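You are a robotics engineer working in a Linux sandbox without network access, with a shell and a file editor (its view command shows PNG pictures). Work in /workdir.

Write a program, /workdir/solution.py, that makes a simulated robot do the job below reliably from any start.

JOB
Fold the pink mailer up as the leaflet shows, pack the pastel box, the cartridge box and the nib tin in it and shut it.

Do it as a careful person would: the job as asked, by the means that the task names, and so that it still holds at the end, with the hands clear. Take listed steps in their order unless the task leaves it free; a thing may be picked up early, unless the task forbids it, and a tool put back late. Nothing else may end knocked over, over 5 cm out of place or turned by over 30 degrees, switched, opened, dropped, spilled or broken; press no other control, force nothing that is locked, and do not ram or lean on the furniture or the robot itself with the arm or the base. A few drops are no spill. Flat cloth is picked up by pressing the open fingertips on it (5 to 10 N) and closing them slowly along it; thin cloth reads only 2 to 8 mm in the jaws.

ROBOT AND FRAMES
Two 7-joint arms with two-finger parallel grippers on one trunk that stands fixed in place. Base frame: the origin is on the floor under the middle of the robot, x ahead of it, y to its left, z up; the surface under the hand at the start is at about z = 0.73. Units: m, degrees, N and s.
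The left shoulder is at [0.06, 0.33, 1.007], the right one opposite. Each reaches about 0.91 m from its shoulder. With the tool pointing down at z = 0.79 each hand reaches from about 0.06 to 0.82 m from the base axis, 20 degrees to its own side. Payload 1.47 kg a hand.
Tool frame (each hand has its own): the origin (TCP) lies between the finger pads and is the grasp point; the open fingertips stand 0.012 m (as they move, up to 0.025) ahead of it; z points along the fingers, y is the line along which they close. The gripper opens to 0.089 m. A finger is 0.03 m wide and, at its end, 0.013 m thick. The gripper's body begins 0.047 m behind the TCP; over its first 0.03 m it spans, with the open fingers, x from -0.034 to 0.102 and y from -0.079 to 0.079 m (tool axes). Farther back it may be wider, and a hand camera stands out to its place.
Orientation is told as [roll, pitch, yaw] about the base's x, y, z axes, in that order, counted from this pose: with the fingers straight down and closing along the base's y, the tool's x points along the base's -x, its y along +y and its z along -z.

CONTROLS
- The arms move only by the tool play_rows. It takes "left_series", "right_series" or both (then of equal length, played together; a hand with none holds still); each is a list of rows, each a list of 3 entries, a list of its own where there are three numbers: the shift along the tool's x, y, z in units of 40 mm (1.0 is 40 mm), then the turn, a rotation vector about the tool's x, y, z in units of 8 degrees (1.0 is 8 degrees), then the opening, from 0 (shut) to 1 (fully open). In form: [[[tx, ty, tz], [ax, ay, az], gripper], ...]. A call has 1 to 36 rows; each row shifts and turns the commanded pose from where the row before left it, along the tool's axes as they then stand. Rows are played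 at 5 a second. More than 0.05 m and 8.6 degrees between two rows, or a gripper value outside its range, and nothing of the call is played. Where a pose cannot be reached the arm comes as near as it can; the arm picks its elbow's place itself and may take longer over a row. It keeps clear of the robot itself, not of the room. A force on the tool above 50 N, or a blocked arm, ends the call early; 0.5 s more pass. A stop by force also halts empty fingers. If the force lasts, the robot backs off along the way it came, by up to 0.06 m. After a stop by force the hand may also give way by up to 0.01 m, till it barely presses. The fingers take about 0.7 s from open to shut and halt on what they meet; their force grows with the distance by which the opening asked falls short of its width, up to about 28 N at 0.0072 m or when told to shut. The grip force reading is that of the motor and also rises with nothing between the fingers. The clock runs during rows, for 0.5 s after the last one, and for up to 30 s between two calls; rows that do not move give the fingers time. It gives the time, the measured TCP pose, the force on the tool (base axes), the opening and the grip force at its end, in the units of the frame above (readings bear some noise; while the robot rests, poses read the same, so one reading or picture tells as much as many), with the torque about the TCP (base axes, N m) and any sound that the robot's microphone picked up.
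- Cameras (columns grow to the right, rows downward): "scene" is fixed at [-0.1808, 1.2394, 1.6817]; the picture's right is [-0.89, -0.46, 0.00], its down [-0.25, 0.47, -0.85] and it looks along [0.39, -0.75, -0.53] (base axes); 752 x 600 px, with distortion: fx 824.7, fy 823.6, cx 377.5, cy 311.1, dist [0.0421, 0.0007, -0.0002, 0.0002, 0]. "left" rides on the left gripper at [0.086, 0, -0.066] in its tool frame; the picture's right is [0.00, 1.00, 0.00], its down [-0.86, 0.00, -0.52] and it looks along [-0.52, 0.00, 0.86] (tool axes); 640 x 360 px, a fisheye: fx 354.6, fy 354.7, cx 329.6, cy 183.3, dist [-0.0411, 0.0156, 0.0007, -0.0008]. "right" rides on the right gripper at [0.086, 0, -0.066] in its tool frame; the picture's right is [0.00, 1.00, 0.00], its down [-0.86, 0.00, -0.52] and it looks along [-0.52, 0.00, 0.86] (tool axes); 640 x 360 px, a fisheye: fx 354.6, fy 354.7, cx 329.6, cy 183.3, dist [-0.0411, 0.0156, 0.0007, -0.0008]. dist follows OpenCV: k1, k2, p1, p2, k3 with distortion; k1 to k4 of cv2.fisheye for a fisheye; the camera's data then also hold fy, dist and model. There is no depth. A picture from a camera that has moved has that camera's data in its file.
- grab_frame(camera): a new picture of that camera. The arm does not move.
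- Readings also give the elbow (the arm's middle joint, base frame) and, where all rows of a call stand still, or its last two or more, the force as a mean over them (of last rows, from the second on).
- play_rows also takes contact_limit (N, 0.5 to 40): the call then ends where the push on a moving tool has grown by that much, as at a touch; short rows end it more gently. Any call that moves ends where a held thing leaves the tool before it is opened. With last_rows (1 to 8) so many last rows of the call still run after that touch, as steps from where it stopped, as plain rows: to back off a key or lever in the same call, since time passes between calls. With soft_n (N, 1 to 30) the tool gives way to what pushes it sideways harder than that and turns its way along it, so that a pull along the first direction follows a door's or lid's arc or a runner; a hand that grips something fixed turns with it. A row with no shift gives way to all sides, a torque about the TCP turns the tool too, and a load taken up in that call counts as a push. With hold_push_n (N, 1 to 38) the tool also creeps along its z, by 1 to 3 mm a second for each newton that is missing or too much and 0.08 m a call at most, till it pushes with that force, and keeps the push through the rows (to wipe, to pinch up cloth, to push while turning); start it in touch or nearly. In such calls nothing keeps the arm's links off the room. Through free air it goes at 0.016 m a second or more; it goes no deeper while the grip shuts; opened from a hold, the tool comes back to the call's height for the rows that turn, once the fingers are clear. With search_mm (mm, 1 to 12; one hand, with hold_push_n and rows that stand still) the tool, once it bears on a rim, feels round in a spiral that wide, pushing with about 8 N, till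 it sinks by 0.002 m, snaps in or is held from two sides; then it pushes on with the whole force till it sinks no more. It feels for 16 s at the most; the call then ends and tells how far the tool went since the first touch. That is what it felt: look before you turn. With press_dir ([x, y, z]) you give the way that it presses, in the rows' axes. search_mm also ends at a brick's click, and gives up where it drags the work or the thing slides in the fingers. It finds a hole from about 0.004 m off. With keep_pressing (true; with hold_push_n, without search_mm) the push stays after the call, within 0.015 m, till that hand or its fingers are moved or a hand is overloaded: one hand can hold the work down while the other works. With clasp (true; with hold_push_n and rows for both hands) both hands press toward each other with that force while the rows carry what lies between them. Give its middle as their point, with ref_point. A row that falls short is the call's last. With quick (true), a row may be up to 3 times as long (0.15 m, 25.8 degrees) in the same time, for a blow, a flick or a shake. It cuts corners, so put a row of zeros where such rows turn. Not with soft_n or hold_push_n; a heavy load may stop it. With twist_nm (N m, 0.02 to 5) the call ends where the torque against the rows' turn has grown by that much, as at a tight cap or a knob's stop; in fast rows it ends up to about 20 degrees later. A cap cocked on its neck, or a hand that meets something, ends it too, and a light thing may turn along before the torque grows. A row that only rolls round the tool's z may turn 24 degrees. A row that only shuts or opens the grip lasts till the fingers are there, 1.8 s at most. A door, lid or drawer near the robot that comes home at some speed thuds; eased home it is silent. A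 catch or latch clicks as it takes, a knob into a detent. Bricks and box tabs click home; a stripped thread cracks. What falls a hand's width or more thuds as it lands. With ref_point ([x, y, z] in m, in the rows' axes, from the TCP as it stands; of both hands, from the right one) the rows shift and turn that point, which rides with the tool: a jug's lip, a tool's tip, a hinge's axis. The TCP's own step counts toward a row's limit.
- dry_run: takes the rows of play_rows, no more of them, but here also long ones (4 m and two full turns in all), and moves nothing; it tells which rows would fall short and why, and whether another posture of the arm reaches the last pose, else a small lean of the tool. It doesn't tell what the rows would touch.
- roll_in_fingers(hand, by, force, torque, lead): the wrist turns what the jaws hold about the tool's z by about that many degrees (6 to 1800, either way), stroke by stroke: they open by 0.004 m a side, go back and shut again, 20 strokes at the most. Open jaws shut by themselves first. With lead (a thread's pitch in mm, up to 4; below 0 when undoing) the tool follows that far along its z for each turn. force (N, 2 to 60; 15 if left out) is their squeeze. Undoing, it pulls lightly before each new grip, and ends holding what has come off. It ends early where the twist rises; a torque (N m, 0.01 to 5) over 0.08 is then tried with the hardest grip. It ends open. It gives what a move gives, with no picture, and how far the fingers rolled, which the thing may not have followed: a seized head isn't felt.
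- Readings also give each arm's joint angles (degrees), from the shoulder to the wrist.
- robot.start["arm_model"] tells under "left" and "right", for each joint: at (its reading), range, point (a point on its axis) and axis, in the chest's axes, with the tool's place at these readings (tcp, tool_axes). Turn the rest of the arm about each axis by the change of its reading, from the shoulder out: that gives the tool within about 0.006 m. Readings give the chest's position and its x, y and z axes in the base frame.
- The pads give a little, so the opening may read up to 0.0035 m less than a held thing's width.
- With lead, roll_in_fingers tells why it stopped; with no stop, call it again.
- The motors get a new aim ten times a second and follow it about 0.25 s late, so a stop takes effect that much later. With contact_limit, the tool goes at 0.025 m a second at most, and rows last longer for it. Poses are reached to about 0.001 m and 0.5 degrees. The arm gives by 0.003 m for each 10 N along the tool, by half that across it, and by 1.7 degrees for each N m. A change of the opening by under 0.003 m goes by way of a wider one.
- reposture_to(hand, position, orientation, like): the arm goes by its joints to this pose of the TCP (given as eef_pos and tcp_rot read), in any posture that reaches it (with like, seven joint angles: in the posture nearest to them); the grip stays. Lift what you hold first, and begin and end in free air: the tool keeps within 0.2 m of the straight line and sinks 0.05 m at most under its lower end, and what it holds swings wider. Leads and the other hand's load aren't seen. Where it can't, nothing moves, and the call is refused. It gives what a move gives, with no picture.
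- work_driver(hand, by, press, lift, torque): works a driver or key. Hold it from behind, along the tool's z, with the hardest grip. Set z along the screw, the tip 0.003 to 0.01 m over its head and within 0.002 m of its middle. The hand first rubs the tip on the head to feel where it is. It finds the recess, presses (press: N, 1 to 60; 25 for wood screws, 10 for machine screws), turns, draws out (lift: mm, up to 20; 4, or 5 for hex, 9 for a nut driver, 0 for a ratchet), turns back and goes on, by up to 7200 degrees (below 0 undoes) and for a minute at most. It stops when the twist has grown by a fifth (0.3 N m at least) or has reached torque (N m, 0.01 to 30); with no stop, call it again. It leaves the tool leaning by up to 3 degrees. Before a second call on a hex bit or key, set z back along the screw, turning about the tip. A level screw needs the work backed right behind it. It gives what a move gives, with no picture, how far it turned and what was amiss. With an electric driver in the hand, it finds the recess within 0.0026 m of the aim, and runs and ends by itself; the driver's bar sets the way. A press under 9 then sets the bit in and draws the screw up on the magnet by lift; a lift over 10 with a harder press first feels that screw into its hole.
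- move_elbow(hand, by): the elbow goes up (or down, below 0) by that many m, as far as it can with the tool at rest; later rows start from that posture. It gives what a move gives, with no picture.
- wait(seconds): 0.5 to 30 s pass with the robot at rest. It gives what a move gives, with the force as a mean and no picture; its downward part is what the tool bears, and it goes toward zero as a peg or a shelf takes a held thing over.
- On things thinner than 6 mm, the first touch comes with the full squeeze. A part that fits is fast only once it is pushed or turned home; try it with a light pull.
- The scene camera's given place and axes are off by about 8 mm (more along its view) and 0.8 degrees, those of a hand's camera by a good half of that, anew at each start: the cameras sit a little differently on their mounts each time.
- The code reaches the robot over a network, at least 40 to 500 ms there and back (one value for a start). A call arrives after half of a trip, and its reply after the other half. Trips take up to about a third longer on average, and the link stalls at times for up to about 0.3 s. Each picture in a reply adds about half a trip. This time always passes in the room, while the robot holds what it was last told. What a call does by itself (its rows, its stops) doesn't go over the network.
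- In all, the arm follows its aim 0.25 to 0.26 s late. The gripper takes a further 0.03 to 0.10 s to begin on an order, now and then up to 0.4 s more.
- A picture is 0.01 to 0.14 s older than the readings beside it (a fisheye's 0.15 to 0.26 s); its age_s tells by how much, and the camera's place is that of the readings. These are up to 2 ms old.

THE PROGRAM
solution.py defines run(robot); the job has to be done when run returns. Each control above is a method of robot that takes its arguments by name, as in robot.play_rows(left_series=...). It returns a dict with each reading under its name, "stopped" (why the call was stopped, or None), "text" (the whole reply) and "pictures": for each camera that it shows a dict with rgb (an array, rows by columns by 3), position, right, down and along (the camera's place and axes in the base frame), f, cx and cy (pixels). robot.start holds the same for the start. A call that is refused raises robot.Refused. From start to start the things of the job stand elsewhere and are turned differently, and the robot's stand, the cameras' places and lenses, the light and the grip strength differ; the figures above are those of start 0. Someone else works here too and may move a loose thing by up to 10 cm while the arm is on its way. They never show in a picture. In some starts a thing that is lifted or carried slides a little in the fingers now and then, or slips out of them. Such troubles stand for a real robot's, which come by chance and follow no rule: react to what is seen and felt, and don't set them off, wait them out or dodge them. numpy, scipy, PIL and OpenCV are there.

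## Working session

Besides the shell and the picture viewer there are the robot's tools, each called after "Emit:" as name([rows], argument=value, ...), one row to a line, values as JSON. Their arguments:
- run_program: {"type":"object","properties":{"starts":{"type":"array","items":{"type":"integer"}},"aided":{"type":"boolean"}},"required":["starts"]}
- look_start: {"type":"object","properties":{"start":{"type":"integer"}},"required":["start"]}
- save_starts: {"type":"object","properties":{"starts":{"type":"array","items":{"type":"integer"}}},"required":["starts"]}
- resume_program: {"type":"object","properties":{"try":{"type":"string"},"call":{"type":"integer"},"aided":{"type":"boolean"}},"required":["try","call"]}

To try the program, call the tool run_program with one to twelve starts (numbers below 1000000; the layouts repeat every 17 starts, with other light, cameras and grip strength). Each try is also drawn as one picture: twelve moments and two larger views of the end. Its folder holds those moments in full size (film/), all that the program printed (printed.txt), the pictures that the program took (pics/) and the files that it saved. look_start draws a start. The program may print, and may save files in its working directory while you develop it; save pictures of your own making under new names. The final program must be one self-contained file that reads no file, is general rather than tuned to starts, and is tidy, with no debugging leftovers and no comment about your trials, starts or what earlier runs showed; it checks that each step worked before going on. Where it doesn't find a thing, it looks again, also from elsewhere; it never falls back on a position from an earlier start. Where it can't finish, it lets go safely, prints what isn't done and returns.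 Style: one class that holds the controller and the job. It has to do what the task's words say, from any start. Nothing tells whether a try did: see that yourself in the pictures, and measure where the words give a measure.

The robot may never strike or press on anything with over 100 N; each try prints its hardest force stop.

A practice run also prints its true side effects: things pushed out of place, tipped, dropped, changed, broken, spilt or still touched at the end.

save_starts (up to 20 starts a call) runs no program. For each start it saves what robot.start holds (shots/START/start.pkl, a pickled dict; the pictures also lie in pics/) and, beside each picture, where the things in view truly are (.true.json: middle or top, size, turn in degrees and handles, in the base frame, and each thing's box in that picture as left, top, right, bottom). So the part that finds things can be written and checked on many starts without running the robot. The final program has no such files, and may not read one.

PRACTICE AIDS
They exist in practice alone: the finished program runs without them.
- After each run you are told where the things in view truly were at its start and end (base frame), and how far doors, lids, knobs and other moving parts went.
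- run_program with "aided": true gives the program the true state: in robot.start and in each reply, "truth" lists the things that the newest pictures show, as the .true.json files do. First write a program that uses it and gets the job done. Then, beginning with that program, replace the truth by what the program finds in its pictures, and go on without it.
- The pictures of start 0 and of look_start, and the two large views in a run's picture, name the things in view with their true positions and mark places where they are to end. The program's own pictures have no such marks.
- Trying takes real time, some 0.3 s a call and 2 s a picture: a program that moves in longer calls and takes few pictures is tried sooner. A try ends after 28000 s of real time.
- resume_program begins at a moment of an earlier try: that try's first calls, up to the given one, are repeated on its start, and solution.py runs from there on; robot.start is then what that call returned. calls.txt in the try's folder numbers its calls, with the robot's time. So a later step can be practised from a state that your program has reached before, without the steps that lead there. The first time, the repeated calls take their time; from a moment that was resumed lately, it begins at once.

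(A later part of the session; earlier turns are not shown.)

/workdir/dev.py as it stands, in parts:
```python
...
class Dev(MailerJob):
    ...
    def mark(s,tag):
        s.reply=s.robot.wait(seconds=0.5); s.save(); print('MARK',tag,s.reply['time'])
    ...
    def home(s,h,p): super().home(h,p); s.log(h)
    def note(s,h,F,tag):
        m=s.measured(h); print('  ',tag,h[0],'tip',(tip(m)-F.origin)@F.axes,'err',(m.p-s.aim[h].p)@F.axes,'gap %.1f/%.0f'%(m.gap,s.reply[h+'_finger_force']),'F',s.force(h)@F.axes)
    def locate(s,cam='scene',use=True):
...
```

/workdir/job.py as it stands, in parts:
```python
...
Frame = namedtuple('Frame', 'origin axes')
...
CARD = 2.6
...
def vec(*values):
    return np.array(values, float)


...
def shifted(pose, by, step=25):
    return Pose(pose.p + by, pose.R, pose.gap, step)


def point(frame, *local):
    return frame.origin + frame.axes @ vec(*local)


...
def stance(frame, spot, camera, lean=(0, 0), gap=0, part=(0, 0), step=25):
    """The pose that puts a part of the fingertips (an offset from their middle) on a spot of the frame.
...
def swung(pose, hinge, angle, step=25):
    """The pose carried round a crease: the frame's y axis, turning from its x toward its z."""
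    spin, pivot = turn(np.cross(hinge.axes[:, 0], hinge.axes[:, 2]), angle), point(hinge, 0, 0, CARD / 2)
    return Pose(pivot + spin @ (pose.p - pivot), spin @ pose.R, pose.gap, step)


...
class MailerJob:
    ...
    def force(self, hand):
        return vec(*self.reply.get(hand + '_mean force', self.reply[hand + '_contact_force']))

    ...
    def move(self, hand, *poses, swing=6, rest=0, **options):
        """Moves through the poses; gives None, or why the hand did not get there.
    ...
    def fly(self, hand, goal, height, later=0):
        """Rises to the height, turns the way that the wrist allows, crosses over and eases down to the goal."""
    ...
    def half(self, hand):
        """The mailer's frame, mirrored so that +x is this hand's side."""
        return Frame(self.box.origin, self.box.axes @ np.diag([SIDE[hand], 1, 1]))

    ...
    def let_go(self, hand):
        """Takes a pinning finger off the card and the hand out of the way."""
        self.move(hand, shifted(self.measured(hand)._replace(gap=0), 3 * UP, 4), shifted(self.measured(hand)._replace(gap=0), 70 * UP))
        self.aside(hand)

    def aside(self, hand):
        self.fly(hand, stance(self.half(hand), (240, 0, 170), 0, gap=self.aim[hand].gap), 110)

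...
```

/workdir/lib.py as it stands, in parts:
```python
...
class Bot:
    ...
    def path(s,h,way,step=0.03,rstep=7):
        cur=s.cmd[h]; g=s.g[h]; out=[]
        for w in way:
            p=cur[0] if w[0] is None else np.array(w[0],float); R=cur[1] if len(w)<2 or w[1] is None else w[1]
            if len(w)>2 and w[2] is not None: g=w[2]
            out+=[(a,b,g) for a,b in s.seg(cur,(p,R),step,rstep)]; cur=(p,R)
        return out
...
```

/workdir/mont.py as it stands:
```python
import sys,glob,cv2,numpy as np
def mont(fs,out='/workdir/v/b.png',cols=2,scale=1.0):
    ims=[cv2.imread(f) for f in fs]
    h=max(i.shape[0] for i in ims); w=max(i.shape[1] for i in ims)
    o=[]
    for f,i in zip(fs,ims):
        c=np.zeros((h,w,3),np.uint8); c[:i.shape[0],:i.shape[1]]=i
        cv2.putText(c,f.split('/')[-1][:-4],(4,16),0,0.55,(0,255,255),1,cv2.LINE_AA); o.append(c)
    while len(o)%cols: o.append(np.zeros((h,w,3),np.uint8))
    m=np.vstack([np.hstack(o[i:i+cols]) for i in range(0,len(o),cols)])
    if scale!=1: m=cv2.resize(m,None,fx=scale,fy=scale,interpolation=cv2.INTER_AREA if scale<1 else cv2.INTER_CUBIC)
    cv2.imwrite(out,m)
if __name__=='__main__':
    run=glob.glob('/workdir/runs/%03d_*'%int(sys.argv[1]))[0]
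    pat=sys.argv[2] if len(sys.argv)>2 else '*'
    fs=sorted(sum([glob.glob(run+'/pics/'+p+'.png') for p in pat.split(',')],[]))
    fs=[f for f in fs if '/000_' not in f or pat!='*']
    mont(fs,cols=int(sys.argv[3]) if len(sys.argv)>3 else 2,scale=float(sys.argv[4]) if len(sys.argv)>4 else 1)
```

Emit:
resume_program(try="064_start0", call=129, aided=true)

```text
start 0: the program ran to its end; ended at 330 s after 20 calls; force stops 0; side effects: post box is still touched; picture: runs/065_start0/film.png
truly, at the start (base frame, m): pink mailer middle [0.336, -0.126, 0.731], turned -103.0 degrees; pastel box middle [0.499, 0.161, 0.739], turned -111.0 degrees; pink mailer inside top [0.34, -0.126, 0.733], turned -103.0 degrees; cartridge box middle [0.599, 0.105, 0.738], turned -114.0 degrees; nib tin middle [0.302, 0.188, 0.738], turned -58.0 degrees; pink mailer tuck flap middle [0.553, -0.175, 0.731], turned to -0.0 degrees (shut 90.0, open 0.0); pink mailer lid middle [0.484, -0.159, 0.731], turned to -0.0 degrees (shut 90.0, open 0.0); pink mailer right lid wing middle [0.463, -0.254, 0.731], turned to 0.0 degrees (shut 90.0, open 0.0); pink mailer left lid wing middle [0.506, -0.065, 0.731], turned to 0.0 degrees (shut 90.0, open 0.0); pink mailer back wall middle [0.411, -0.143, 0.731], turned to -0.0 degrees (shut 90.0, open 0.0); mailer leaflet middle [0.752, -0.064, 0.863], turned -92.0 degrees; pink mailer right back ear middle [0.386, -0.246, 0.731], turned to 0.0 degrees (shut 90.0, open 0.0); pink mailer left back ear middle [0.433, -0.039, 0.731], turned to 0.0 degrees (shut 90.0, open 0.0); teal art marker cap middle [0.42, 0.289, 0.74], turned 82.0 degrees; yellow art marker cap middle [0.328, 0.286, 0.74], turned 102.0 degrees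; pink mailer right outer wall middle [0.31, -0.239, 0.731], turned to -0.0 degrees (shut 90.0, open 0.0)
truly, at the end (base frame, m): pink mailer middle [0.39, -0.024, 0.731], turned -90.0 degrees; pastel box middle [0.521, 0.301, 0.739], turned -90.0 degrees; pink mailer inside top [0.394, -0.024, 0.733], turned -90.0 degrees; cartridge box middle [0.59, 0.299, 0.738], turned -90.0 degrees; nib tin middle [0.56, 0.201, 0.738], turned -90.0 degrees; pink mailer right inner wall middle [0.39, -0.123, 0.792], turned to 71.4 degrees (shut 90.0, open 0.0); pink mailer left outer wall middle [0.389, 0.092, 0.732], turned to 0.2 degrees (shut 90.0, open 0.0); pink mailer left front ear middle [0.333, 0.082, 0.757], turned to -8.4 degrees (shut 90.0, open 0.0); pink mailer front wall middle [0.337, -0.024, 0.758], turned to 81.9 degrees (shut 90.0, open 0.0); pink mailer left back ear middle [0.446, 0.082, 0.757], turned to -9.0 degrees (shut 90.0, open 0.0); pink mailer back wall middle [0.443, -0.024, 0.759], turned to 81.0 degrees (shut 90.0, open 0.0); pink mailer right lid wing middle [0.455, -0.12, 0.833], turned to 1.1 degrees (shut 90.0, open 0.0); pink mailer right front ear middle [0.358, -0.109, 0.76], turned to 88.4 degrees (shut 90.0, open 0.0); pink mailer left wall top middle [0.389, 0.123, 0.732], turned to -0.2 degrees (shut 90.0, open 0.0); pink mailer right outer wall middle [0.39, -0.129, 0.753], turned to 51.7 degrees (shut 90.0, open 0.0); pink mailer right back ear middle [0.422, -0.11, 0.761], turned to 85.5 degrees (shut 90.0, open 0.0)
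truly, parts that move: pink mailer tuck flap turns from 90 (shut) to 0 (open) degrees: -0 at the start, -0 to 0.1 on the way, 0.1 at the end; pink mailer lid turns from 90 (shut) to 0 (open) degrees: -0 at the start, -0 to 0.2 on the way, 0.1 at the end; pink mailer right lid wing turns from 90 (shut) to 0 (open) degrees: 0 at the start, 0 to 1.1 on the way, 1.1 at the end; pink mailer left lid wing turns from 90 (shut) to 0 (open) degrees: 0 at the start, -1.2 to 0 on the way, -1.2 at the end; pink mailer back wall turns from 90 (shut) to 0 (open) degrees: -0 at the start, -0 to 81.6 on the way, 81 at the end; pink mailer right back ear turns from 90 (shut) to 0 (open) degrees: 0 at the start, 0 to 89.9 on the way, 85.5 at the end; pink mailer left back ear turns from 90 (shut) to 0 (open) degrees: 0 at the start, -9 to 0 on the way, -9 at the end; pink mailer right outer wall turns from 90 (shut) to 0 (open) degrees: -0 at the start, -0 to 90.5 on the way, 51.7 at the end
restored 0.5
   over r tip [74.9 21.5 34.2] err [-1.6  1.5  0.2] gap 29.8/2 F [ 1.2 -0.8  1.7]
   at [389. -23.] -90.0 tilt 0 t=309 bw=81 fw=82 lbe=-9 lfe=-8 rbe=90 rfe=90 riw=126 row=90 rwt=21
   squeezed r tip [82.3 22.7 34.1] err [-2.1 -1.2  0.3] gap 14.5/11 F [-1.9 -2.1  0. ]
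   at [389.2 -23. ] -89.8 tilt 0 t=312 bw=81 fw=82 lbe=-9 lfe=-8 rbe=90 rfe=90 riw=125 row=90 rwt=44
MARK squeezed 314.0
   down 28 r tip [83.8 24.6 30.1] err [-0.7  0.5  2. ] gap 12.2/3 F [ 2.6 -1.4  5.7]
   at [389.2 -23.2] -89.8 tilt 0 t=316 bw=81 fw=82 lbe=-9 lfe=-8 rbe=90 rfe=90 riw=121 row=90 rwt=53
   down 24 r tip [84.  24.8 25.7] err [-0.5  0.6  1.6] gap 12.2/3 F [ 0.9 -0.2  4.5]
   at [389.4 -23.4] -89.7 tilt 0 t=319 bw=81 fw=82 lbe=-9 lfe=-8 rbe=90 rfe=90 riw=121 row=90 rwt=54
  ! right 320.5 stopped in row 3 (right hand): the held thing left the tool; the commanded pose is now the measured one
   down 20 r tip [84.4 24.7 24.2] err [-0.1  0.6  4.2] gap 11.9/2 F [1.7 2.  4.6]
   at [389.8 -23.6] -89.7 tilt 0 t=324 bw=81 fw=82 lbe=-9 lfe=-8 rbe=90 rfe=90 riw=120 row=90 rwt=56
   down 17 r tip [84.5 24.6 23.4] err [-0.   0.6  6.4] gap 11.4/2 F [ 1.8 -0.2 10.4]
   at [389.8 -23.6] -89.7 tilt 0 t=326 bw=81 fw=82 lbe=-9 lfe=-8 rbe=90 rfe=90 riw=118 row=90 rwt=58
   at [389.8 -23.6] -89.7 tilt 0 t=326 bw=81 fw=82 lbe=-9 lfe=-8 rbe=90 rfe=90 riw=117 row=90 rwt=59
   at [389.8 -24. ] -89.8 tilt 0 t=330 bw=81 fw=82 lbe=-9 lfe=-8 rbe=86 rfe=88 riw=71 row=52
```

```bash
cd /workdir; ls runs/065_start0/pics; cat runs/065_start0/log.txt | cut -c1-250; python mont.py 65 '*' 3 0.7; grep wait runs/065_start0/calls.txt
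```

```text
177_right.json
177_right.png
179_right.json
179_right.png
182_right.json
182_right.png
184_right.json
184_right.png
189_right.json
189_right.png
191_right.json
191_right.png
192_scene.json
192_scene.png
194_right.json
194_right.png
r t=299.3 aim=[ 363.4 -265.   886.4] err=[ 0.7 -0.2 -0.8] F=[ 0.3 -0.7 -0.5] gap=0.0 q=[-1, -25, 13, 155, 7, 50, 96] el=[ -18.6 -316.6 1294.5] | [382.5  34.1 760.8] [-2.5  6.2 32.7] 
r t=304.0 aim=[ 383.5 -225.9  806.7] err=[-0.5  1.2 -0.2] F=[ 0.4 -0.3  0.1] gap=40.3 q=[67, -78, -124, 162, -116, 12, 63] el=[ -10.4 -613.8 1040.9] | [382.6  33.9 760.8] [-2.7  5.4 32.7] 
r t=309.4 aim=[392.  -99.3 783. ] err=[1.5 1.6 0.2] F=[-0.8 -1.2  1.7] gap=29.8 q=[131, -82, -94, 158, -129, 95, 110] el=[ 290.1 -513.3 1045.3] | [382.8  33.8 760.8] [-2.4  5.2 33.8] 
r t=312.2 aim=[ 395.2 -107.3  782.6] err=[-1.2  2.1  0.3] F=[-2.1  1.9  0. ] gap=14.5 q=[130, -81, -95, 159, -131, 94, 111] el=[ 284.6 -521.6 1046.2] | [383.1  33.4 760.7] [-2.4  4.9 33.2] 
r t=316.4 aim=[ 395.2 -107.3  776.6] err=[0.5 0.7 2. ] F=[-1.4 -2.5  5.7] gap=12.2 q=[130, -80, -96, 159, -132, 94, 112] el=[ 286.  -519.9 1049.4] | [383.2  33.3 760.7] [-1.9  4.9 32.7] 
r t=318.6 aim=[ 395.2 -107.3  772.6] err=[0.6 0.5 1.6] F=[-0.2 -0.9  4.5] gap=12.2 q=[130, -80, -97, 159, -133, 94, 112] el=[ 285.8 -516.5 1051.3] | [383.2  33.3 760.7] [-1.8  4.8 32.5] 
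r t=320.5 aim=[ 395.8 -107.1  772.8] err=[0. 0. 0.] F=[-0.1 -1.2  0.1] gap=11.8 q=[130, -80, -98, 159, -133, 94, 112] el=[ 285.7 -517.7 1049.3] | [383.8  33.8 761.4] [-0.3  0.9  2.9] stopped in row 3 (right hand): the held thing left the tool; the co
l t=322.2 aim=[378.1  33.3 745.8] err=[ 5.6  0.5 14.9] F=[-3.9  8.2 37.2] gap=0.2 q=[16, 16, 26, 142, 66, 14, 66] el=[ 175.2  272.9 1276.9] | [ 395.9 -107.1  772.8] [ 0.6 -0.5 -0.4] 
r t=323.8 aim=[ 395.2 -107.3  768.6] err=[0.6 0.1 4.2] F=[ 2.  -1.7  4.6] gap=11.9 q=[130, -80, -98, 159, -133, 94, 112] el=[ 288.2 -515.  1051. ] | [383.7  33.7 760.7] [-2.7  7.7 36.5] 
r t=326.0 aim=[ 395.2 -107.3  765.6] err=[0.6 0.  6.4] F=[-0.2 -1.8 10.4] gap=11.4 q=[130, -80, -98, 159, -133, 94, 112] el=[ 288.2 -515.  1051. ] | [383.7  33.7 760.7] [-2.8  7.7 37. ] 
r t=329.7 aim=[ 371.2 -107.2  848.5] err=[-1.4  0.3 -0. ] F=[-0.7  0.3 -0.2] gap=26.9 q=[128, -82, -79, 163, -117, 101, 110] el=[ 279.  -526.3 1057.2] | [383.8  33.4 760.8] [-3.4  8.  38.2] 
33 90.3 s wait
58 147.6 s wait
87 214.7 s wait
107 260.3 s wait
129 297.2 s wait
136 314.0 s wait
```

View /workdir/v/b.png

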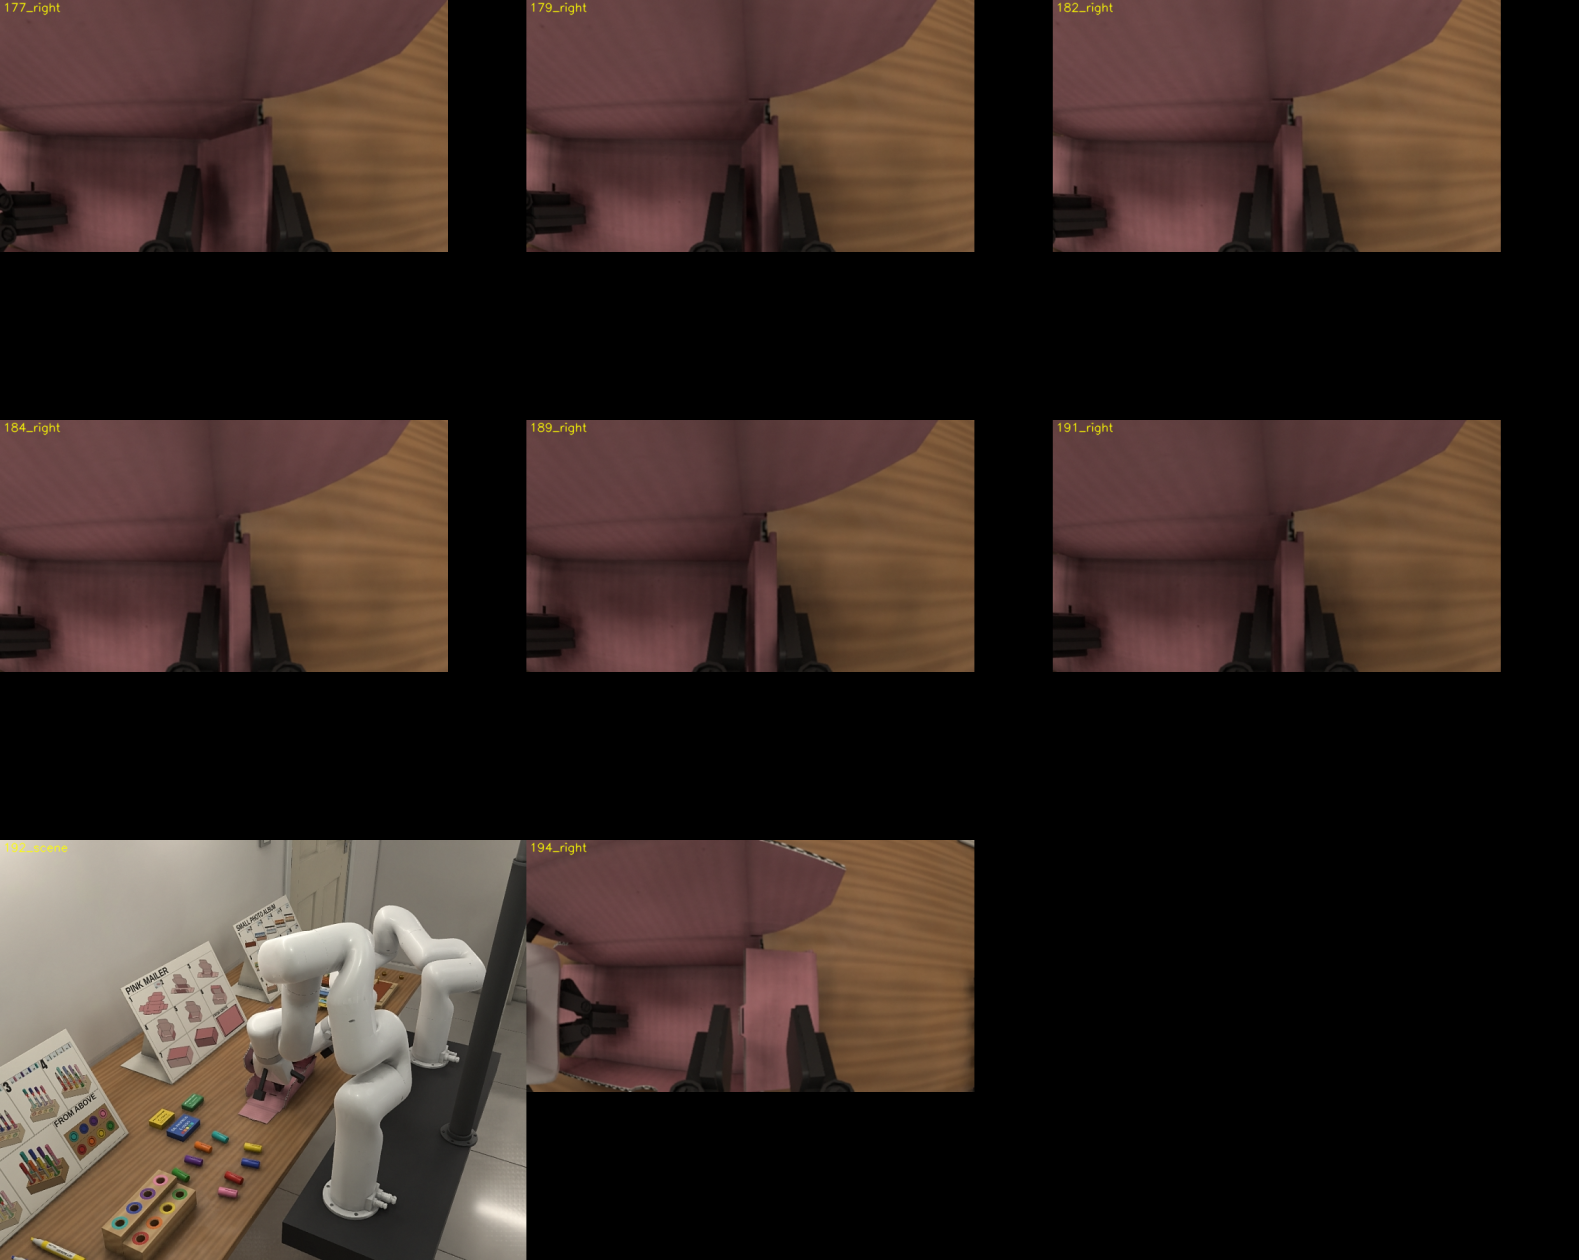

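```bash
cd /workdir; cat > solution.py <<'E'
import sys; sys.path.insert(0,'/workdir')
from dev import *
def run(robot):
    s=Dev(robot); h='right'; half=s.half(h)
    def jaws(outside,y,z,gap,lean=0,slant=30,step=10):
        pose=stance(half,(outside,y,z),90,(0,-slant),gap,(gap/2,0))
        return swung(pose,Frame(point(half,outside,y,z-CARD/2),half.axes),-lean,step)
    for z in (17,13,10,7,4):
        s.move(h,jaws(90,24,z,11,0,42,2),rest=2); s.note(h,half,'down %d'%z); s.locate(h,False)
        if s.force(h)[2]>30: break
    s.move(h,jaws(90,24,26,11,0,42,4),*[jaws(98,24,28,27,0,42)]*4,jaws(98,0,100,27,0,42,20)); s.locate(h)
E
```

```text
(no output)
```

Emit:
resume_program(try="065_start0", call=136, aided=true)

```text
start 0: the program ran to its end; ended at 333 s after 12 calls; force stops 0; side effects: post box is still touched; picture: runs/066_start0/film.png
truly, at the start (base frame, m): pink mailer middle [0.336, -0.126, 0.731], turned -103.0 degrees; pastel box middle [0.499, 0.161, 0.739], turned -111.0 degrees; pink mailer inside top [0.34, -0.126, 0.733], turned -103.0 degrees; cartridge box middle [0.599, 0.105, 0.738], turned -114.0 degrees; nib tin middle [0.302, 0.188, 0.738], turned -58.0 degrees; pink mailer tuck flap middle [0.553, -0.175, 0.731], turned to -0.0 degrees (shut 90.0, open 0.0); pink mailer lid middle [0.484, -0.159, 0.731], turned to -0.0 degrees (shut 90.0, open 0.0); pink mailer right lid wing middle [0.463, -0.254, 0.731], turned to 0.0 degrees (shut 90.0, open 0.0); pink mailer left lid wing middle [0.506, -0.065, 0.731], turned to 0.0 degrees (shut 90.0, open 0.0); pink mailer back wall middle [0.411, -0.143, 0.731], turned to -0.0 degrees (shut 90.0, open 0.0); mailer leaflet middle [0.752, -0.064, 0.863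], turned -92.0 degrees; pink mailer right back ear middle [0.386, -0.246, 0.731], turned to 0.0 degrees (shut 90.0, open 0.0); pink mailer left back ear middle [0.433, -0.039, 0.731], turned to 0.0 degrees (shut 90.0, open 0.0); teal art marker cap middle [0.42, 0.289, 0.74], turned 82.0 degrees; yellow art marker cap middle [0.328, 0.286, 0.74], turned 102.0 degrees; pink mailer right outer wall middle [0.31, -0.239, 0.731], turned to -0.0 degrees (shut 90.0, open 0.0)
truly, at the end (base frame, m): pink mailer middle [0.39, -0.022, 0.731], turned -89.0 degrees; pastel box middle [0.521, 0.301, 0.739], turned -90.0 degrees; pink mailer inside top [0.394, -0.022, 0.733], turned -89.0 degrees; cartridge box middle [0.59, 0.299, 0.738], turned -90.0 degrees; nib tin middle [0.56, 0.201, 0.738], turned -90.0 degrees; pink mailer right inner wall middle [0.391, -0.119, 0.789], turned to 72.0 degrees (shut 90.0, open 0.0); pink mailer left outer wall middle [0.388, 0.094, 0.732], turned to 0.2 degrees (shut 90.0, open 0.0); pink mailer left front ear middle [0.333, 0.083, 0.757], turned to -8.4 degrees (shut 90.0, open 0.0); pink mailer front wall middle [0.337, -0.023, 0.758], turned to 81.6 degrees (shut 90.0, open 0.0); pink mailer left back ear middle [0.445, 0.084, 0.757], turned to -9.0 degrees (shut 90.0, open 0.0); pink mailer back wall middle [0.443, -0.022, 0.759], turned to 80.8 degrees (shut 90.0, open 0.0); pink mailer right lid wing middle [0.456, -0.118, 0.833], turned to 1.1 degrees (shut 90.0, open 0.0); pink mailer right front ear middle [0.359, -0.108, 0.76], turned to 87.9 degrees (shut 90.0, open 0.0); pink mailer left wall top middle [0.388, 0.125, 0.732], turned to -0.2 degrees (shut 90.0, open 0.0); pink mailer right outer wall middle [0.391, -0.128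, 0.753], turned to 51.2 degrees (shut 90.0, open 0.0); pink mailer right back ear middle [0.423, -0.108, 0.761], turned to 85.5 degrees (shut 90.0, open 0.0)
truly, parts that move: pink mailer tuck flap turns from 90 (shut) to 0 (open) degrees: -0 at the start, -0 to -0 on the way, -0 at the end; pink mailer lid turns from 90 (shut) to 0 (open) degrees: -0 at the start, -0 to 0.1 on the way, 0.1 at the end; pink mailer right lid wing turns from 90 (shut) to 0 (open) degrees: 0 at the start, 0 to 1.1 on the way, 1.1 at the end; pink mailer left lid wing turns from 90 (shut) to 0 (open) degrees: 0 at the start, -1.2 to 0 on the way, -1.2 at the end; pink mailer back wall turns from 90 (shut) to 0 (open) degrees: -0 at the start, -0 to 81.5 on the way, 80.8 at the end; pink mailer right back ear turns from 90 (shut) to 0 (open) degrees: 0 at the start, 0 to 89.9 on the way, 85.5 at the end; pink mailer left back ear turns from 90 (shut) to 0 (open) degrees: 0 at the start, -9 to 0 on the way, -9 at the end; pink mailer right outer wall turns from 90 (shut) to 0 (open) degrees: -0 at the start, -0 to 90.5 on the way, 51.2 at the end
restored 0.3
   down 17 r tip [84.  23.4 23. ] err [-0.6 -0.5  6.1] gap 12.0/4 F [ 4.  -1.1 15.8]
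   at [389.8 -23.2] -89.8 tilt 0 t=317 bw=81 fw=82 lbe=-9 lfe=-8 rbe=90 rfe=90 riw=118 row=90 rwt=59
   down 13 r tip [83.9 23.6 21.5] err [-0.7 -0.3  8.7] gap 12.7/6 F [ 5.  -1.7 22. ]
   at [389.8 -23.4] -89.7 tilt 0 t=320 bw=81 fw=82 lbe=-9 lfe=-8 rbe=89 rfe=90 riw=106 row=90 rwt=70
   down 10 r tip [83.9 23.5 20.9] err [-0.6 -0.3 11.2] gap 12.7/6 F [ 5.7 -2.4 28.5]
   at [389.8 -23.4] -89.7 tilt 0 t=322 bw=81 fw=82 lbe=-9 lfe=-8 rbe=89 rfe=90 riw=106 row=90 rwt=70
  ! right 323.9 stopped in row 4 (right hand): the held thing left the tool; the commanded pose is now the measured one
   down 7 r tip [82.9 24.5 20.1] err [-1.4  0.9 13.5] gap 12.2/2 F [ 4.2  0.1 36.2]
   at [390. -22.] -89.2 tilt 0 t=328 bw=81 fw=82 lbe=-9 lfe=-8 rbe=89 rfe=89 riw=107 row=90 rwt=70
   at [390.  -22.4] -89.3 tilt 0 t=332 bw=81 fw=82 lbe=-9 lfe=-8 rfe=88 riw=72 row=51 rwt=40
```

```bash
cd /workdir; cat > solution.py <<'E'
import sys; sys.path.insert(0,'/workdir')
from dev import *
def run(robot):
    s=Dev(robot); h='right'; half=s.half(h)
    def jaws(x,y,z,gap,lean=0,slant=30,step=10):
        pose=stance(half,(x,y,z),90,(0,-slant),gap)
        return pose._replace(step=step)
    for x,z,g in ((85,18,11),(85,14,11),(85,14,7),(85,14,3),(85,10,3),(85,8,3)):
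        s.move(h,jaws(x,24,z,g,0,42,2),rest=2); s.note(h,half,'down %d %d'%(z,g)); s.locate(h,False)
        if s.force(h)[2]>32: break
    s.move(h,jaws(85,24,22,3,0,42,4),*[jaws(85,24,24,27,0,42)]*4,jaws(85,0,100,27,0,42,20)); s.locate(h)
E
```

```text
(no output)
```

Emit:
resume_program(try="065_start0", call=136, aided=true)

```text
start 0: the program ran to its end; ended at 337 s after 16 calls; force stops 0; side effects: post box is still touched; picture: runs/067_start0/film.png
truly, at the start (base frame, m): pink mailer middle [0.336, -0.126, 0.731], turned -103.0 degrees; pastel box middle [0.499, 0.161, 0.739], turned -111.0 degrees; pink mailer inside top [0.34, -0.126, 0.733], turned -103.0 degrees; cartridge box middle [0.599, 0.105, 0.738], turned -114.0 degrees; nib tin middle [0.302, 0.188, 0.738], turned -58.0 degrees; pink mailer tuck flap middle [0.553, -0.175, 0.731], turned to -0.0 degrees (shut 90.0, open 0.0); pink mailer lid middle [0.484, -0.159, 0.731], turned to -0.0 degrees (shut 90.0, open 0.0); pink mailer right lid wing middle [0.463, -0.254, 0.731], turned to 0.0 degrees (shut 90.0, open 0.0); pink mailer left lid wing middle [0.506, -0.065, 0.731], turned to 0.0 degrees (shut 90.0, open 0.0); pink mailer back wall middle [0.411, -0.143, 0.731], turned to -0.0 degrees (shut 90.0, open 0.0); mailer leaflet middle [0.752, -0.064, 0.863], turned -92.0 degrees; pink mailer right back ear middle [0.386, -0.246, 0.731], turned to 0.0 degrees (shut 90.0, open 0.0); pink mailer left back ear middle [0.433, -0.039, 0.731], turned to 0.0 degrees (shut 90.0, open 0.0); teal art marker cap middle [0.42, 0.289, 0.74], turned 82.0 degrees; yellow art marker cap middle [0.328, 0.286, 0.74], turned 102.0 degrees; pink mailer right outer wall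 middle [0.31, -0.239, 0.731], turned to -0.0 degrees (shut 90.0, open 0.0)
truly, at the end (base frame, m): pink mailer middle [0.39, -0.023, 0.731], turned -90.0 degrees; pastel box middle [0.521, 0.301, 0.739], turned -90.0 degrees; pink mailer inside top [0.394, -0.023, 0.733], turned -90.0 degrees; cartridge box middle [0.59, 0.299, 0.738], turned -90.0 degrees; nib tin middle [0.56, 0.201, 0.738], turned -90.0 degrees; pink mailer right wall top middle [0.39, -0.108, 0.788], turned to 70.3 degrees (shut 90.0, open 0.0); pink mailer left outer wall middle [0.389, 0.093, 0.732], turned to 0.2 degrees (shut 90.0, open 0.0); pink mailer left front ear middle [0.333, 0.083, 0.757], turned to -8.4 degrees (shut 90.0, open 0.0); pink mailer front wall middle [0.337, -0.023, 0.758], turned to 81.6 degrees (shut 90.0, open 0.0); pink mailer left back ear middle [0.446, 0.083, 0.757], turned to -9.0 degrees (shut 90.0, open 0.0); pink mailer back wall middle [0.443, -0.023, 0.759], turned to 81.2 degrees (shut 90.0, open 0.0); pink mailer right lid wing middle [0.455, -0.119, 0.833], turned to 1.1 degrees (shut 90.0, open 0.0); pink mailer right inner wall middle [0.39, -0.104, 0.762], turned to 108.5 degrees (shut 90.0, open 0.0); pink mailer right front ear middle [0.359, -0.108, 0.76], turned to 89.4 degrees (shut 90.0, open 0.0); pink mailer right outer wall middle [0.391, -0.111, 0.759], turned to 89.8 degrees (shut 90.0, open 0.0); pink mailer left wall top middle [0.389, 0.124, 0.732], turned to -0.2 degrees (shut 90.0, open 0.0)
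truly, parts that move: pink mailer tuck flap turns from 90 (shut) to 0 (open) degrees: -0 at the start, -0 to -0 on the way, -0 at the end; pink mailer lid turns from 90 (shut) to 0 (open) degrees: -0 at the start, -0 to -0 on the way, -0 at the end; pink mailer right lid wing turns from 90 (shut) to 0 (open) degrees: 0 at the start, 0 to 1.1 on the way, 1.1 at the end; pink mailer left lid wing turns from 90 (shut) to 0 (open) degrees: 0 at the start, 0 to 0 on the way, 0 at the end; pink mailer back wall turns from 90 (shut) to 0 (open) degrees: -0 at the start, -0 to 81.2 on the way, 81.2 at the end; pink mailer right back ear turns from 90 (shut) to 0 (open) degrees: 0 at the start, 0 to 89.9 on the way, 89.5 at the end; pink mailer left back ear turns from 90 (shut) to 0 (open) degrees: 0 at the start, -9 to 0 on the way, -9 at the end; pink mailer right outer wall turns from 90 (shut) to 0 (open) degrees: -0 at the start, -0 to 90.4 on the way, 89.8 at the end
restored 0.3
  ! right 318.1 stopped in row 11 (right hand): the held thing left the tool; the commanded pose is now the measured one
   down 18 11 r tip [83.8 23.7 21.7] err [-1.2 -0.2  3.8] gap 11.9/2 F [ 1.4 -2.2 12.4]
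   at [389.2 -22.8] -89.8 tilt 0 t=321 bw=81 fw=82 lbe=-9 lfe=-8 rbe=89 rfe=89 riw=107 row=90 rwt=70
   down 14 11 r tip [83.6 23.7 21.2] err [-1.3 -0.1  7.4] gap 11.9/2 F [ 3.8 -3.  22.1]
   at [389.8 -22.8] -89.8 tilt 0 t=324 bw=81 fw=82 lbe=-9 lfe=-8 rbe=89 rfe=89 riw=107 row=90 rwt=70
   down 14 7 r tip [84.6 23.6 21.1] err [-0.6 -0.3  7.4] gap 10.6/14 F [ 2.6 -3.2 20.6]
   at [389.8 -22.8] -89.8 tilt 0 t=326 bw=81 fw=82 lbe=-9 lfe=-8 rbe=89 rfe=89 riw=109 row=90 rwt=70
   down 14 3 r tip [85.  23.7 21. ] err [-0.2 -0.2  7.5] gap 9.6/22 F [ 1.7 -2.8 20.6]
   at [389.8 -23. ] -89.8 tilt 0 t=329 bw=81 fw=82 lbe=-9 lfe=-8 rbe=89 rfe=89 riw=109 row=90 rwt=71
   down 10 3 r tip [85.1 23.9 21.1] err [-0.  -0.1 11.6] gap 9.6/22 F [ 3.2 -1.8 29.9]
   at [389.8 -23. ] -89.8 tilt 0 t=331 bw=81 fw=82 lbe=-9 lfe=-8 rbe=89 rfe=89 riw=108 row=90 rwt=72
   down 8 3 r tip [85.  24.1 21. ] err [-0.1  0.1 13.5] gap 9.6/22 F [ 8.7 -3.6 35.7]
   at [389.8 -23. ] -89.8 tilt 0 t=333 bw=81 fw=82 lbe=-9 lfe=-8 rbe=90 rfe=90 riw=107 row=90 rwt=73
   at [389.8 -23. ] -89.8 tilt 0 t=337 bw=81 fw=82 lbe=-9 lfe=-8 rfe=89 riw=108 row=90 rwt=70
```

```bash
cd /workdir; cut -c1-60,150-400 runs/067_start0/log.txt; cat runs/067_start0/calls.txt | tail -18; ls runs/067_start0/pics; python mont.py 67 '*' 3 0.8; grep -il click runs/*/log.txt runs/*/printed.txt
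```

```text
r t=318.1 aim=[ 394.6 -106.4  771.2] err=[0. 0. 0.] F=[ 0.9 3.1  33.8 761.3] [-1.7  4.9 32.5] stopped in row 11 (right hand): the held thing left the tool; the commanded pose is now the measured one
l t=319.8 aim=[378.1  33.3 745.8] err=[ 5.5  0.2 15. ] F=[-2 -106.4  771.2] [-0.2 -0.9  2.6] 
r t=321.2 aim=[ 395.2 -107.8  766.6] err=[-0.2  1.2  3.8] F= | [383.7  33.4 760.8] [-3.3  6.2 34.6] 
r t=323.5 aim=[ 395.2 -107.8  762.6] err=[-0.1  1.3  7.4] F= | [383.7  33.4 760.8] [-3.1  6.5 34.3] 
r t=325.8 aim=[ 395.3 -107.8  762.5] err=[-0.3  0.6  7.4] F= | [383.8  33.3 760.8] [-3.3  6.6 34.2] 
r t=328.6 aim=[ 395.4 -107.8  762.3] err=[-0.2  0.2  7.5] F=| [383.8  33.3 760.8] [-2.6  6.6 34.5] 
r t=330.7 aim=[ 395.4 -107.8  758.3] err=[-0.1  0.  11.6] F=| [383.8  33.2 760.8] [-2.6  6.  34.2] 
r t=332.7 aim=[ 395.4 -107.8  756.3] err=[ 0.1  0.1 13.5] F=| [383.9  33.2 760.8] [-2.2  6.3 34. ] 
r t=336.6 aim=[ 371.2 -107.7  848.5] err=[ 0.4 -0.3 -1.6] F=] | [384.   33.1 760.8] [-2.6  6.2 33.6] 
135 312.5 s grab_frame
136 314.4 s wait
137 318.1 s play_rows
138 319.8 s play_rows
139 321.2 s play_rows
140 321.6 s grab_frame
141 323.5 s play_rows
142 323.8 s grab_frame
143 325.8 s play_rows
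144 326.1 s grab_frame
145 328.6 s play_rows
146 328.9 s grab_frame
147 330.7 s play_rows
148 331.1 s grab_frame
149 332.7 s play_rows
150 333.0 s grab_frame
151 336.6 s play_rows
152 336.9 s grab_frame
187_right.json
187_right.png
189_right.json
189_right.png
191_right.json
191_right.png
193_right.json
193_right.png
196_right.json
196_right.png
198_right.json
198_right.png
200_right.json
200_right.png
```

View /workdir/v/b.png

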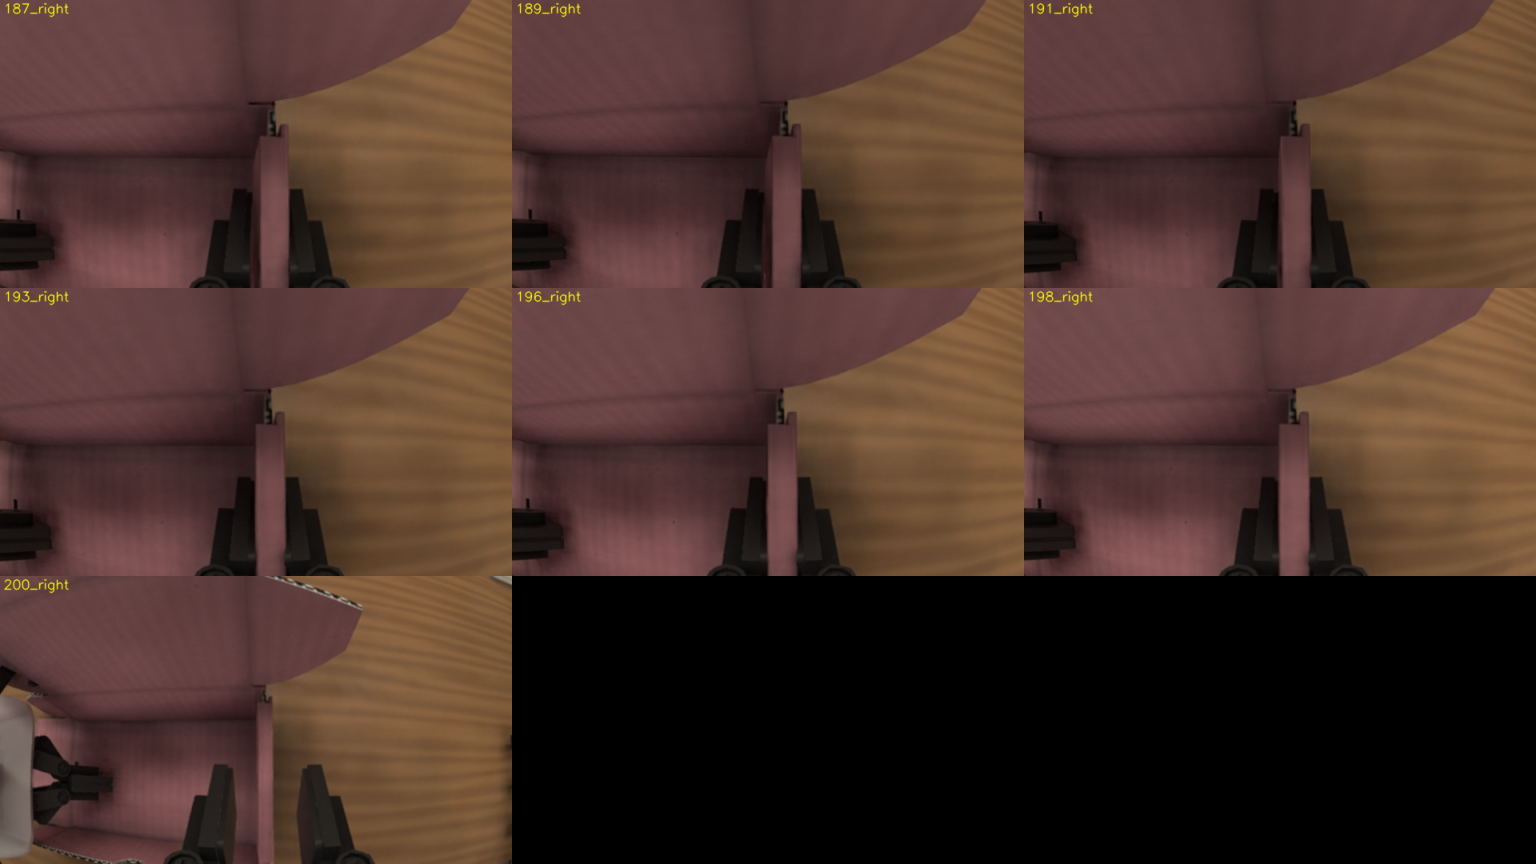

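```bash
cd /workdir; cat > solution.py <<'E'
import sys; sys.path.insert(0,'/workdir')
from dev import *
def run(robot):
    s=Dev(robot); h='right'; 
    s.aim['left']=s.aim['left']._replace(p=vec(378.1,33.3,745.8),gap=0); s.aim[h]=s.aim[h]._replace(gap=27)
    s.locate(h); half=s.half(h)
    s.move(h,shifted(s.aim[h],vec(0,-100,130)))
    s.home(h,stance(half,(250,0,230),0,gap=27))
    s.mark('latched')
    def f(z,step=3): return stance(half,(84,0,z),0,(8,0),step=step)
    s.fly(h,f(70),110)
    for z in (58,55,52,49,46):
        s.move(h,f(z),rest=2); s.note(h,half,'down %d'%z); s.locate(h,False); print(s.reply['text'][-200:] if z==49 else '')
        if s.force(h)[2]>30: break
    s.move(h,f(110,20)); s.locate(h); s.aside(h); s.locate('left')
    s.let_go('left')
    s.fly('left',stance(s.half('left'),(-20,0,70),0,(20,0),gap=80),110); s.locate('left')
    s.aside('left'); s.locate(); s.mark('free')
E
```

```text
(no output)
```

Emit:
resume_program(try="067_start0", call=151, aided=true)

```text
start 0: the program ran to its end; ended at 377 s after 26 calls; force stops 0; side effects: none; picture: runs/068_start0/film.png
truly, at the start (base frame, m): pink mailer middle [0.336, -0.126, 0.731], turned -103.0 degrees; pastel box middle [0.499, 0.161, 0.739], turned -111.0 degrees; pink mailer inside top [0.34, -0.126, 0.733], turned -103.0 degrees; cartridge box middle [0.599, 0.105, 0.738], turned -114.0 degrees; nib tin middle [0.302, 0.188, 0.738], turned -58.0 degrees; pink mailer tuck flap middle [0.553, -0.175, 0.731], turned to -0.0 degrees (shut 90.0, open 0.0); pink mailer lid middle [0.484, -0.159, 0.731], turned to -0.0 degrees (shut 90.0, open 0.0); pink mailer right lid wing middle [0.463, -0.254, 0.731], turned to 0.0 degrees (shut 90.0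, open 0.0); pink mailer left lid wing middle [0.506, -0.065, 0.731], turned to 0.0 degrees (shut 90.0, open 0.0); pink mailer back wall middle [0.411, -0.143, 0.731], turned to -0.0 degrees (shut 90.0, open 0.0); mailer leaflet middle [0.752, -0.064, 0.863], turned -92.0 degrees; pink mailer right back ear middle [0.386, -0.246, 0.731], turned to 0.0 degrees (shut 90.0, open 0.0); pink mailer left back ear middle [0.433, -0.039, 0.731], turned to 0.0 degrees (shut 90.0, open 0.0); teal art marker cap middle [0.42, 0.289, 0.74], turned 82.0 degrees; yellow art marker cap middle [0.328, 0.286, 0.74], turned 102.0 degrees; pink mailer right outer wall middle [0.31, -0.239, 0.731], turned to -0.0 degrees (shut 90.0, open 0.0)
truly, at the end (base frame, m): pink mailer middle [0.379, -0.079, 0.731], turned -103.0 degrees; pastel box middle [0.521, 0.301, 0.739], turned -90.0 degrees; pink mailer inside top [0.383, -0.08, 0.733], turned -103.0 degrees; cartridge box middle [0.59, 0.299, 0.738], turned -90.0 degrees; nib tin middle [0.56, 0.201, 0.738], turned -90.0 degrees; pink mailer right lid wing middle [0.426, -0.19, 0.832], turned to 1.1 degrees (shut 90.0, open 0.0); pink mailer right wall top middle [0.351, -0.199, 0.778], turned to 41.9 degrees (shut 90.0, open 0.0); pink mailer right inner wall middle [0.357, -0.174, 0.788], turned to 71.9 degrees (shut 90.0, open 0.0); pink mailer left lid wing middle [0.472, -0.002, 0.832], turned to -1.1 degrees (shut 90.0, open 0.0); pink mailer tuck flap middle [0.464, -0.099, 0.901], turned to 0.1 degrees (shut 90.0, open 0.0); pink mailer right back ear middle [0.392, -0.171, 0.762], turned to 85.4 degrees (shut 90.0, open 0.0); pink mailer left inner wall middle [0.42, 0.093, 0.732], turned to 0.1 degrees (shut 90.0, open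 0.0); pink mailer right outer wall middle [0.355, -0.182, 0.753], turned to 50.8 degrees (shut 90.0, open 0.0); pink mailer lid middle [0.449, -0.096, 0.832], turned to 0.2 degrees (shut 90.0, open 0.0); pink mailer left wall top middle [0.413, 0.064, 0.732], turned to -0.2 degrees (shut 90.0, open 0.0); pink mailer right front ear middle [0.329, -0.155, 0.76], turned to 89.0 degrees (shut 90.0, open 0.0)
truly, parts that move: pink mailer tuck flap turns from 90 (shut) to 0 (open) degrees: -0 at the start, -0 to 0.1 on the way, 0.1 at the end; pink mailer lid turns from 90 (shut) to 0 (open) degrees: -0 at the start, -0 to 0.2 on the way, 0.2 at the end; pink mailer right lid wing turns from 90 (shut) to 0 (open) degrees: 0 at the start, 0 to 1.1 on the way, 1.1 at the end; pink mailer left lid wing turns from 90 (shut) to 0 (open) degrees: 0 at the start, -1.1 to 0 on the way, -1.1 at the end; pink mailer back wall turns from 90 (shut) to 0 (open) degrees: -0 at the start, -0 to 81.7 on the way, 77.3 at the end; pink mailer right back ear turns from 90 (shut) to 0 (open) degrees: 0 at the start, 0 to 92.9 on the way, 85.4 at the end; pink mailer left back ear turns from 90 (shut) to 0 (open) degrees: 0 at the start, -9 to 0 on the way, -8.9 at the end; pink mailer right outer wall turns from 90 (shut) to 0 (open) degrees: -0 at the start, -0 to 90.4 on the way, 50.8 at the end
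   at [389.8 -23. ] -89.8 tilt 0 t=336 bw=81 fw=82 lbe=-9 lfe=-8 rfe=89 riw=109 row=90 rwt=70
MARK latched 343.6
   down 58 r tip [84.5 -0.2 59.4] err [ 0.5 -0.3  1.4] gap 0.0/22 F [ 0.1 -0.6  2.1]
   at [390.2 -23.4] -89.7 tilt 0 t=349 bw=81 fw=82 lbe=-9 lfe=-8 rbe=87 rfe=88 riw=77 row=52 rwt=42

   down 55 r tip [83.4 -0.1 58.5] err [-0.6 -0.2  3.5] gap 0.0/22 F [-0.3 -3.4  8.6]
   at [390.2 -23.4] -89.7 tilt 0 t=351 bw=81 fw=82 lbe=-9 lfe=-8 rbe=91 rfe=89 riw=77 row=53 rwt=42

   down 52 r tip [83.3 -0.  58.4] err [-0.6 -0.1  6.4] gap 0.0/22 F [ 0.  -3.6 12.6]
   at [390.2 -23.6] -89.7 tilt 0 t=353 bw=81 fw=82 lbe=-9 lfe=-8 rbe=91 rfe=89 riw=77 row=53 rwt=42

   down 49 r tip [83.   0.1 58.2] err [-1.   0.   9.2] gap 0.0/22 F [ 1.2 -6.3 19.5]
   at [390.2 -23.6] -89.7 tilt 0 t=355 bw=81 fw=82 lbe=-9 lfe=-8 rbe=92 rfe=91 riw=77 row=53 rwt=42
 -0.299, 1.2988]
right joints allow a turn about the tool's z of: [60.0, -280.0]
chest position: [-0.0009, 0.0002, 1.0071]
chest axes: [[1.0, 0.0, 0.0009], [0.0, 1.0, -0.0001], [-0.0009, 0.0001, 1.0]]
   down 46 r tip [83.   0.3 58.1] err [-1.   0.2 12.1] gap 0.0/22 F [ 1.1 -9.9 26.5]
   at [390.2 -23.6] -89.7 tilt 0 t=357 bw=82 fw=82 lbe=-9 lfe=-8 rbe=93 rfe=91 riw=77 row=53 rwt=42

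   at [390.9 -23.5] -89.6 tilt 0 t=359 bw=82 fw=82 lbe=-9 lfe=-8 rbe=86 rfe=89 riw=72 rwt=42
   at [390.9 -23.6] -89.5 tilt 0 t=362 bw=82 fw=82 lbe=-9 lfe=-8 rbe=86 rfe=89
   at [379.4 -79.2] -103.3 tilt 0 t=372 bw=77 fw=82 lbe=-9 lfe=-8 riw=72
   at [378.9 -79.1] -103.0 tilt 0 t=375 rbe=85 rfe=89 riw=72 row=51 rwt=42 (bw~77)
MARK free 376.8
```

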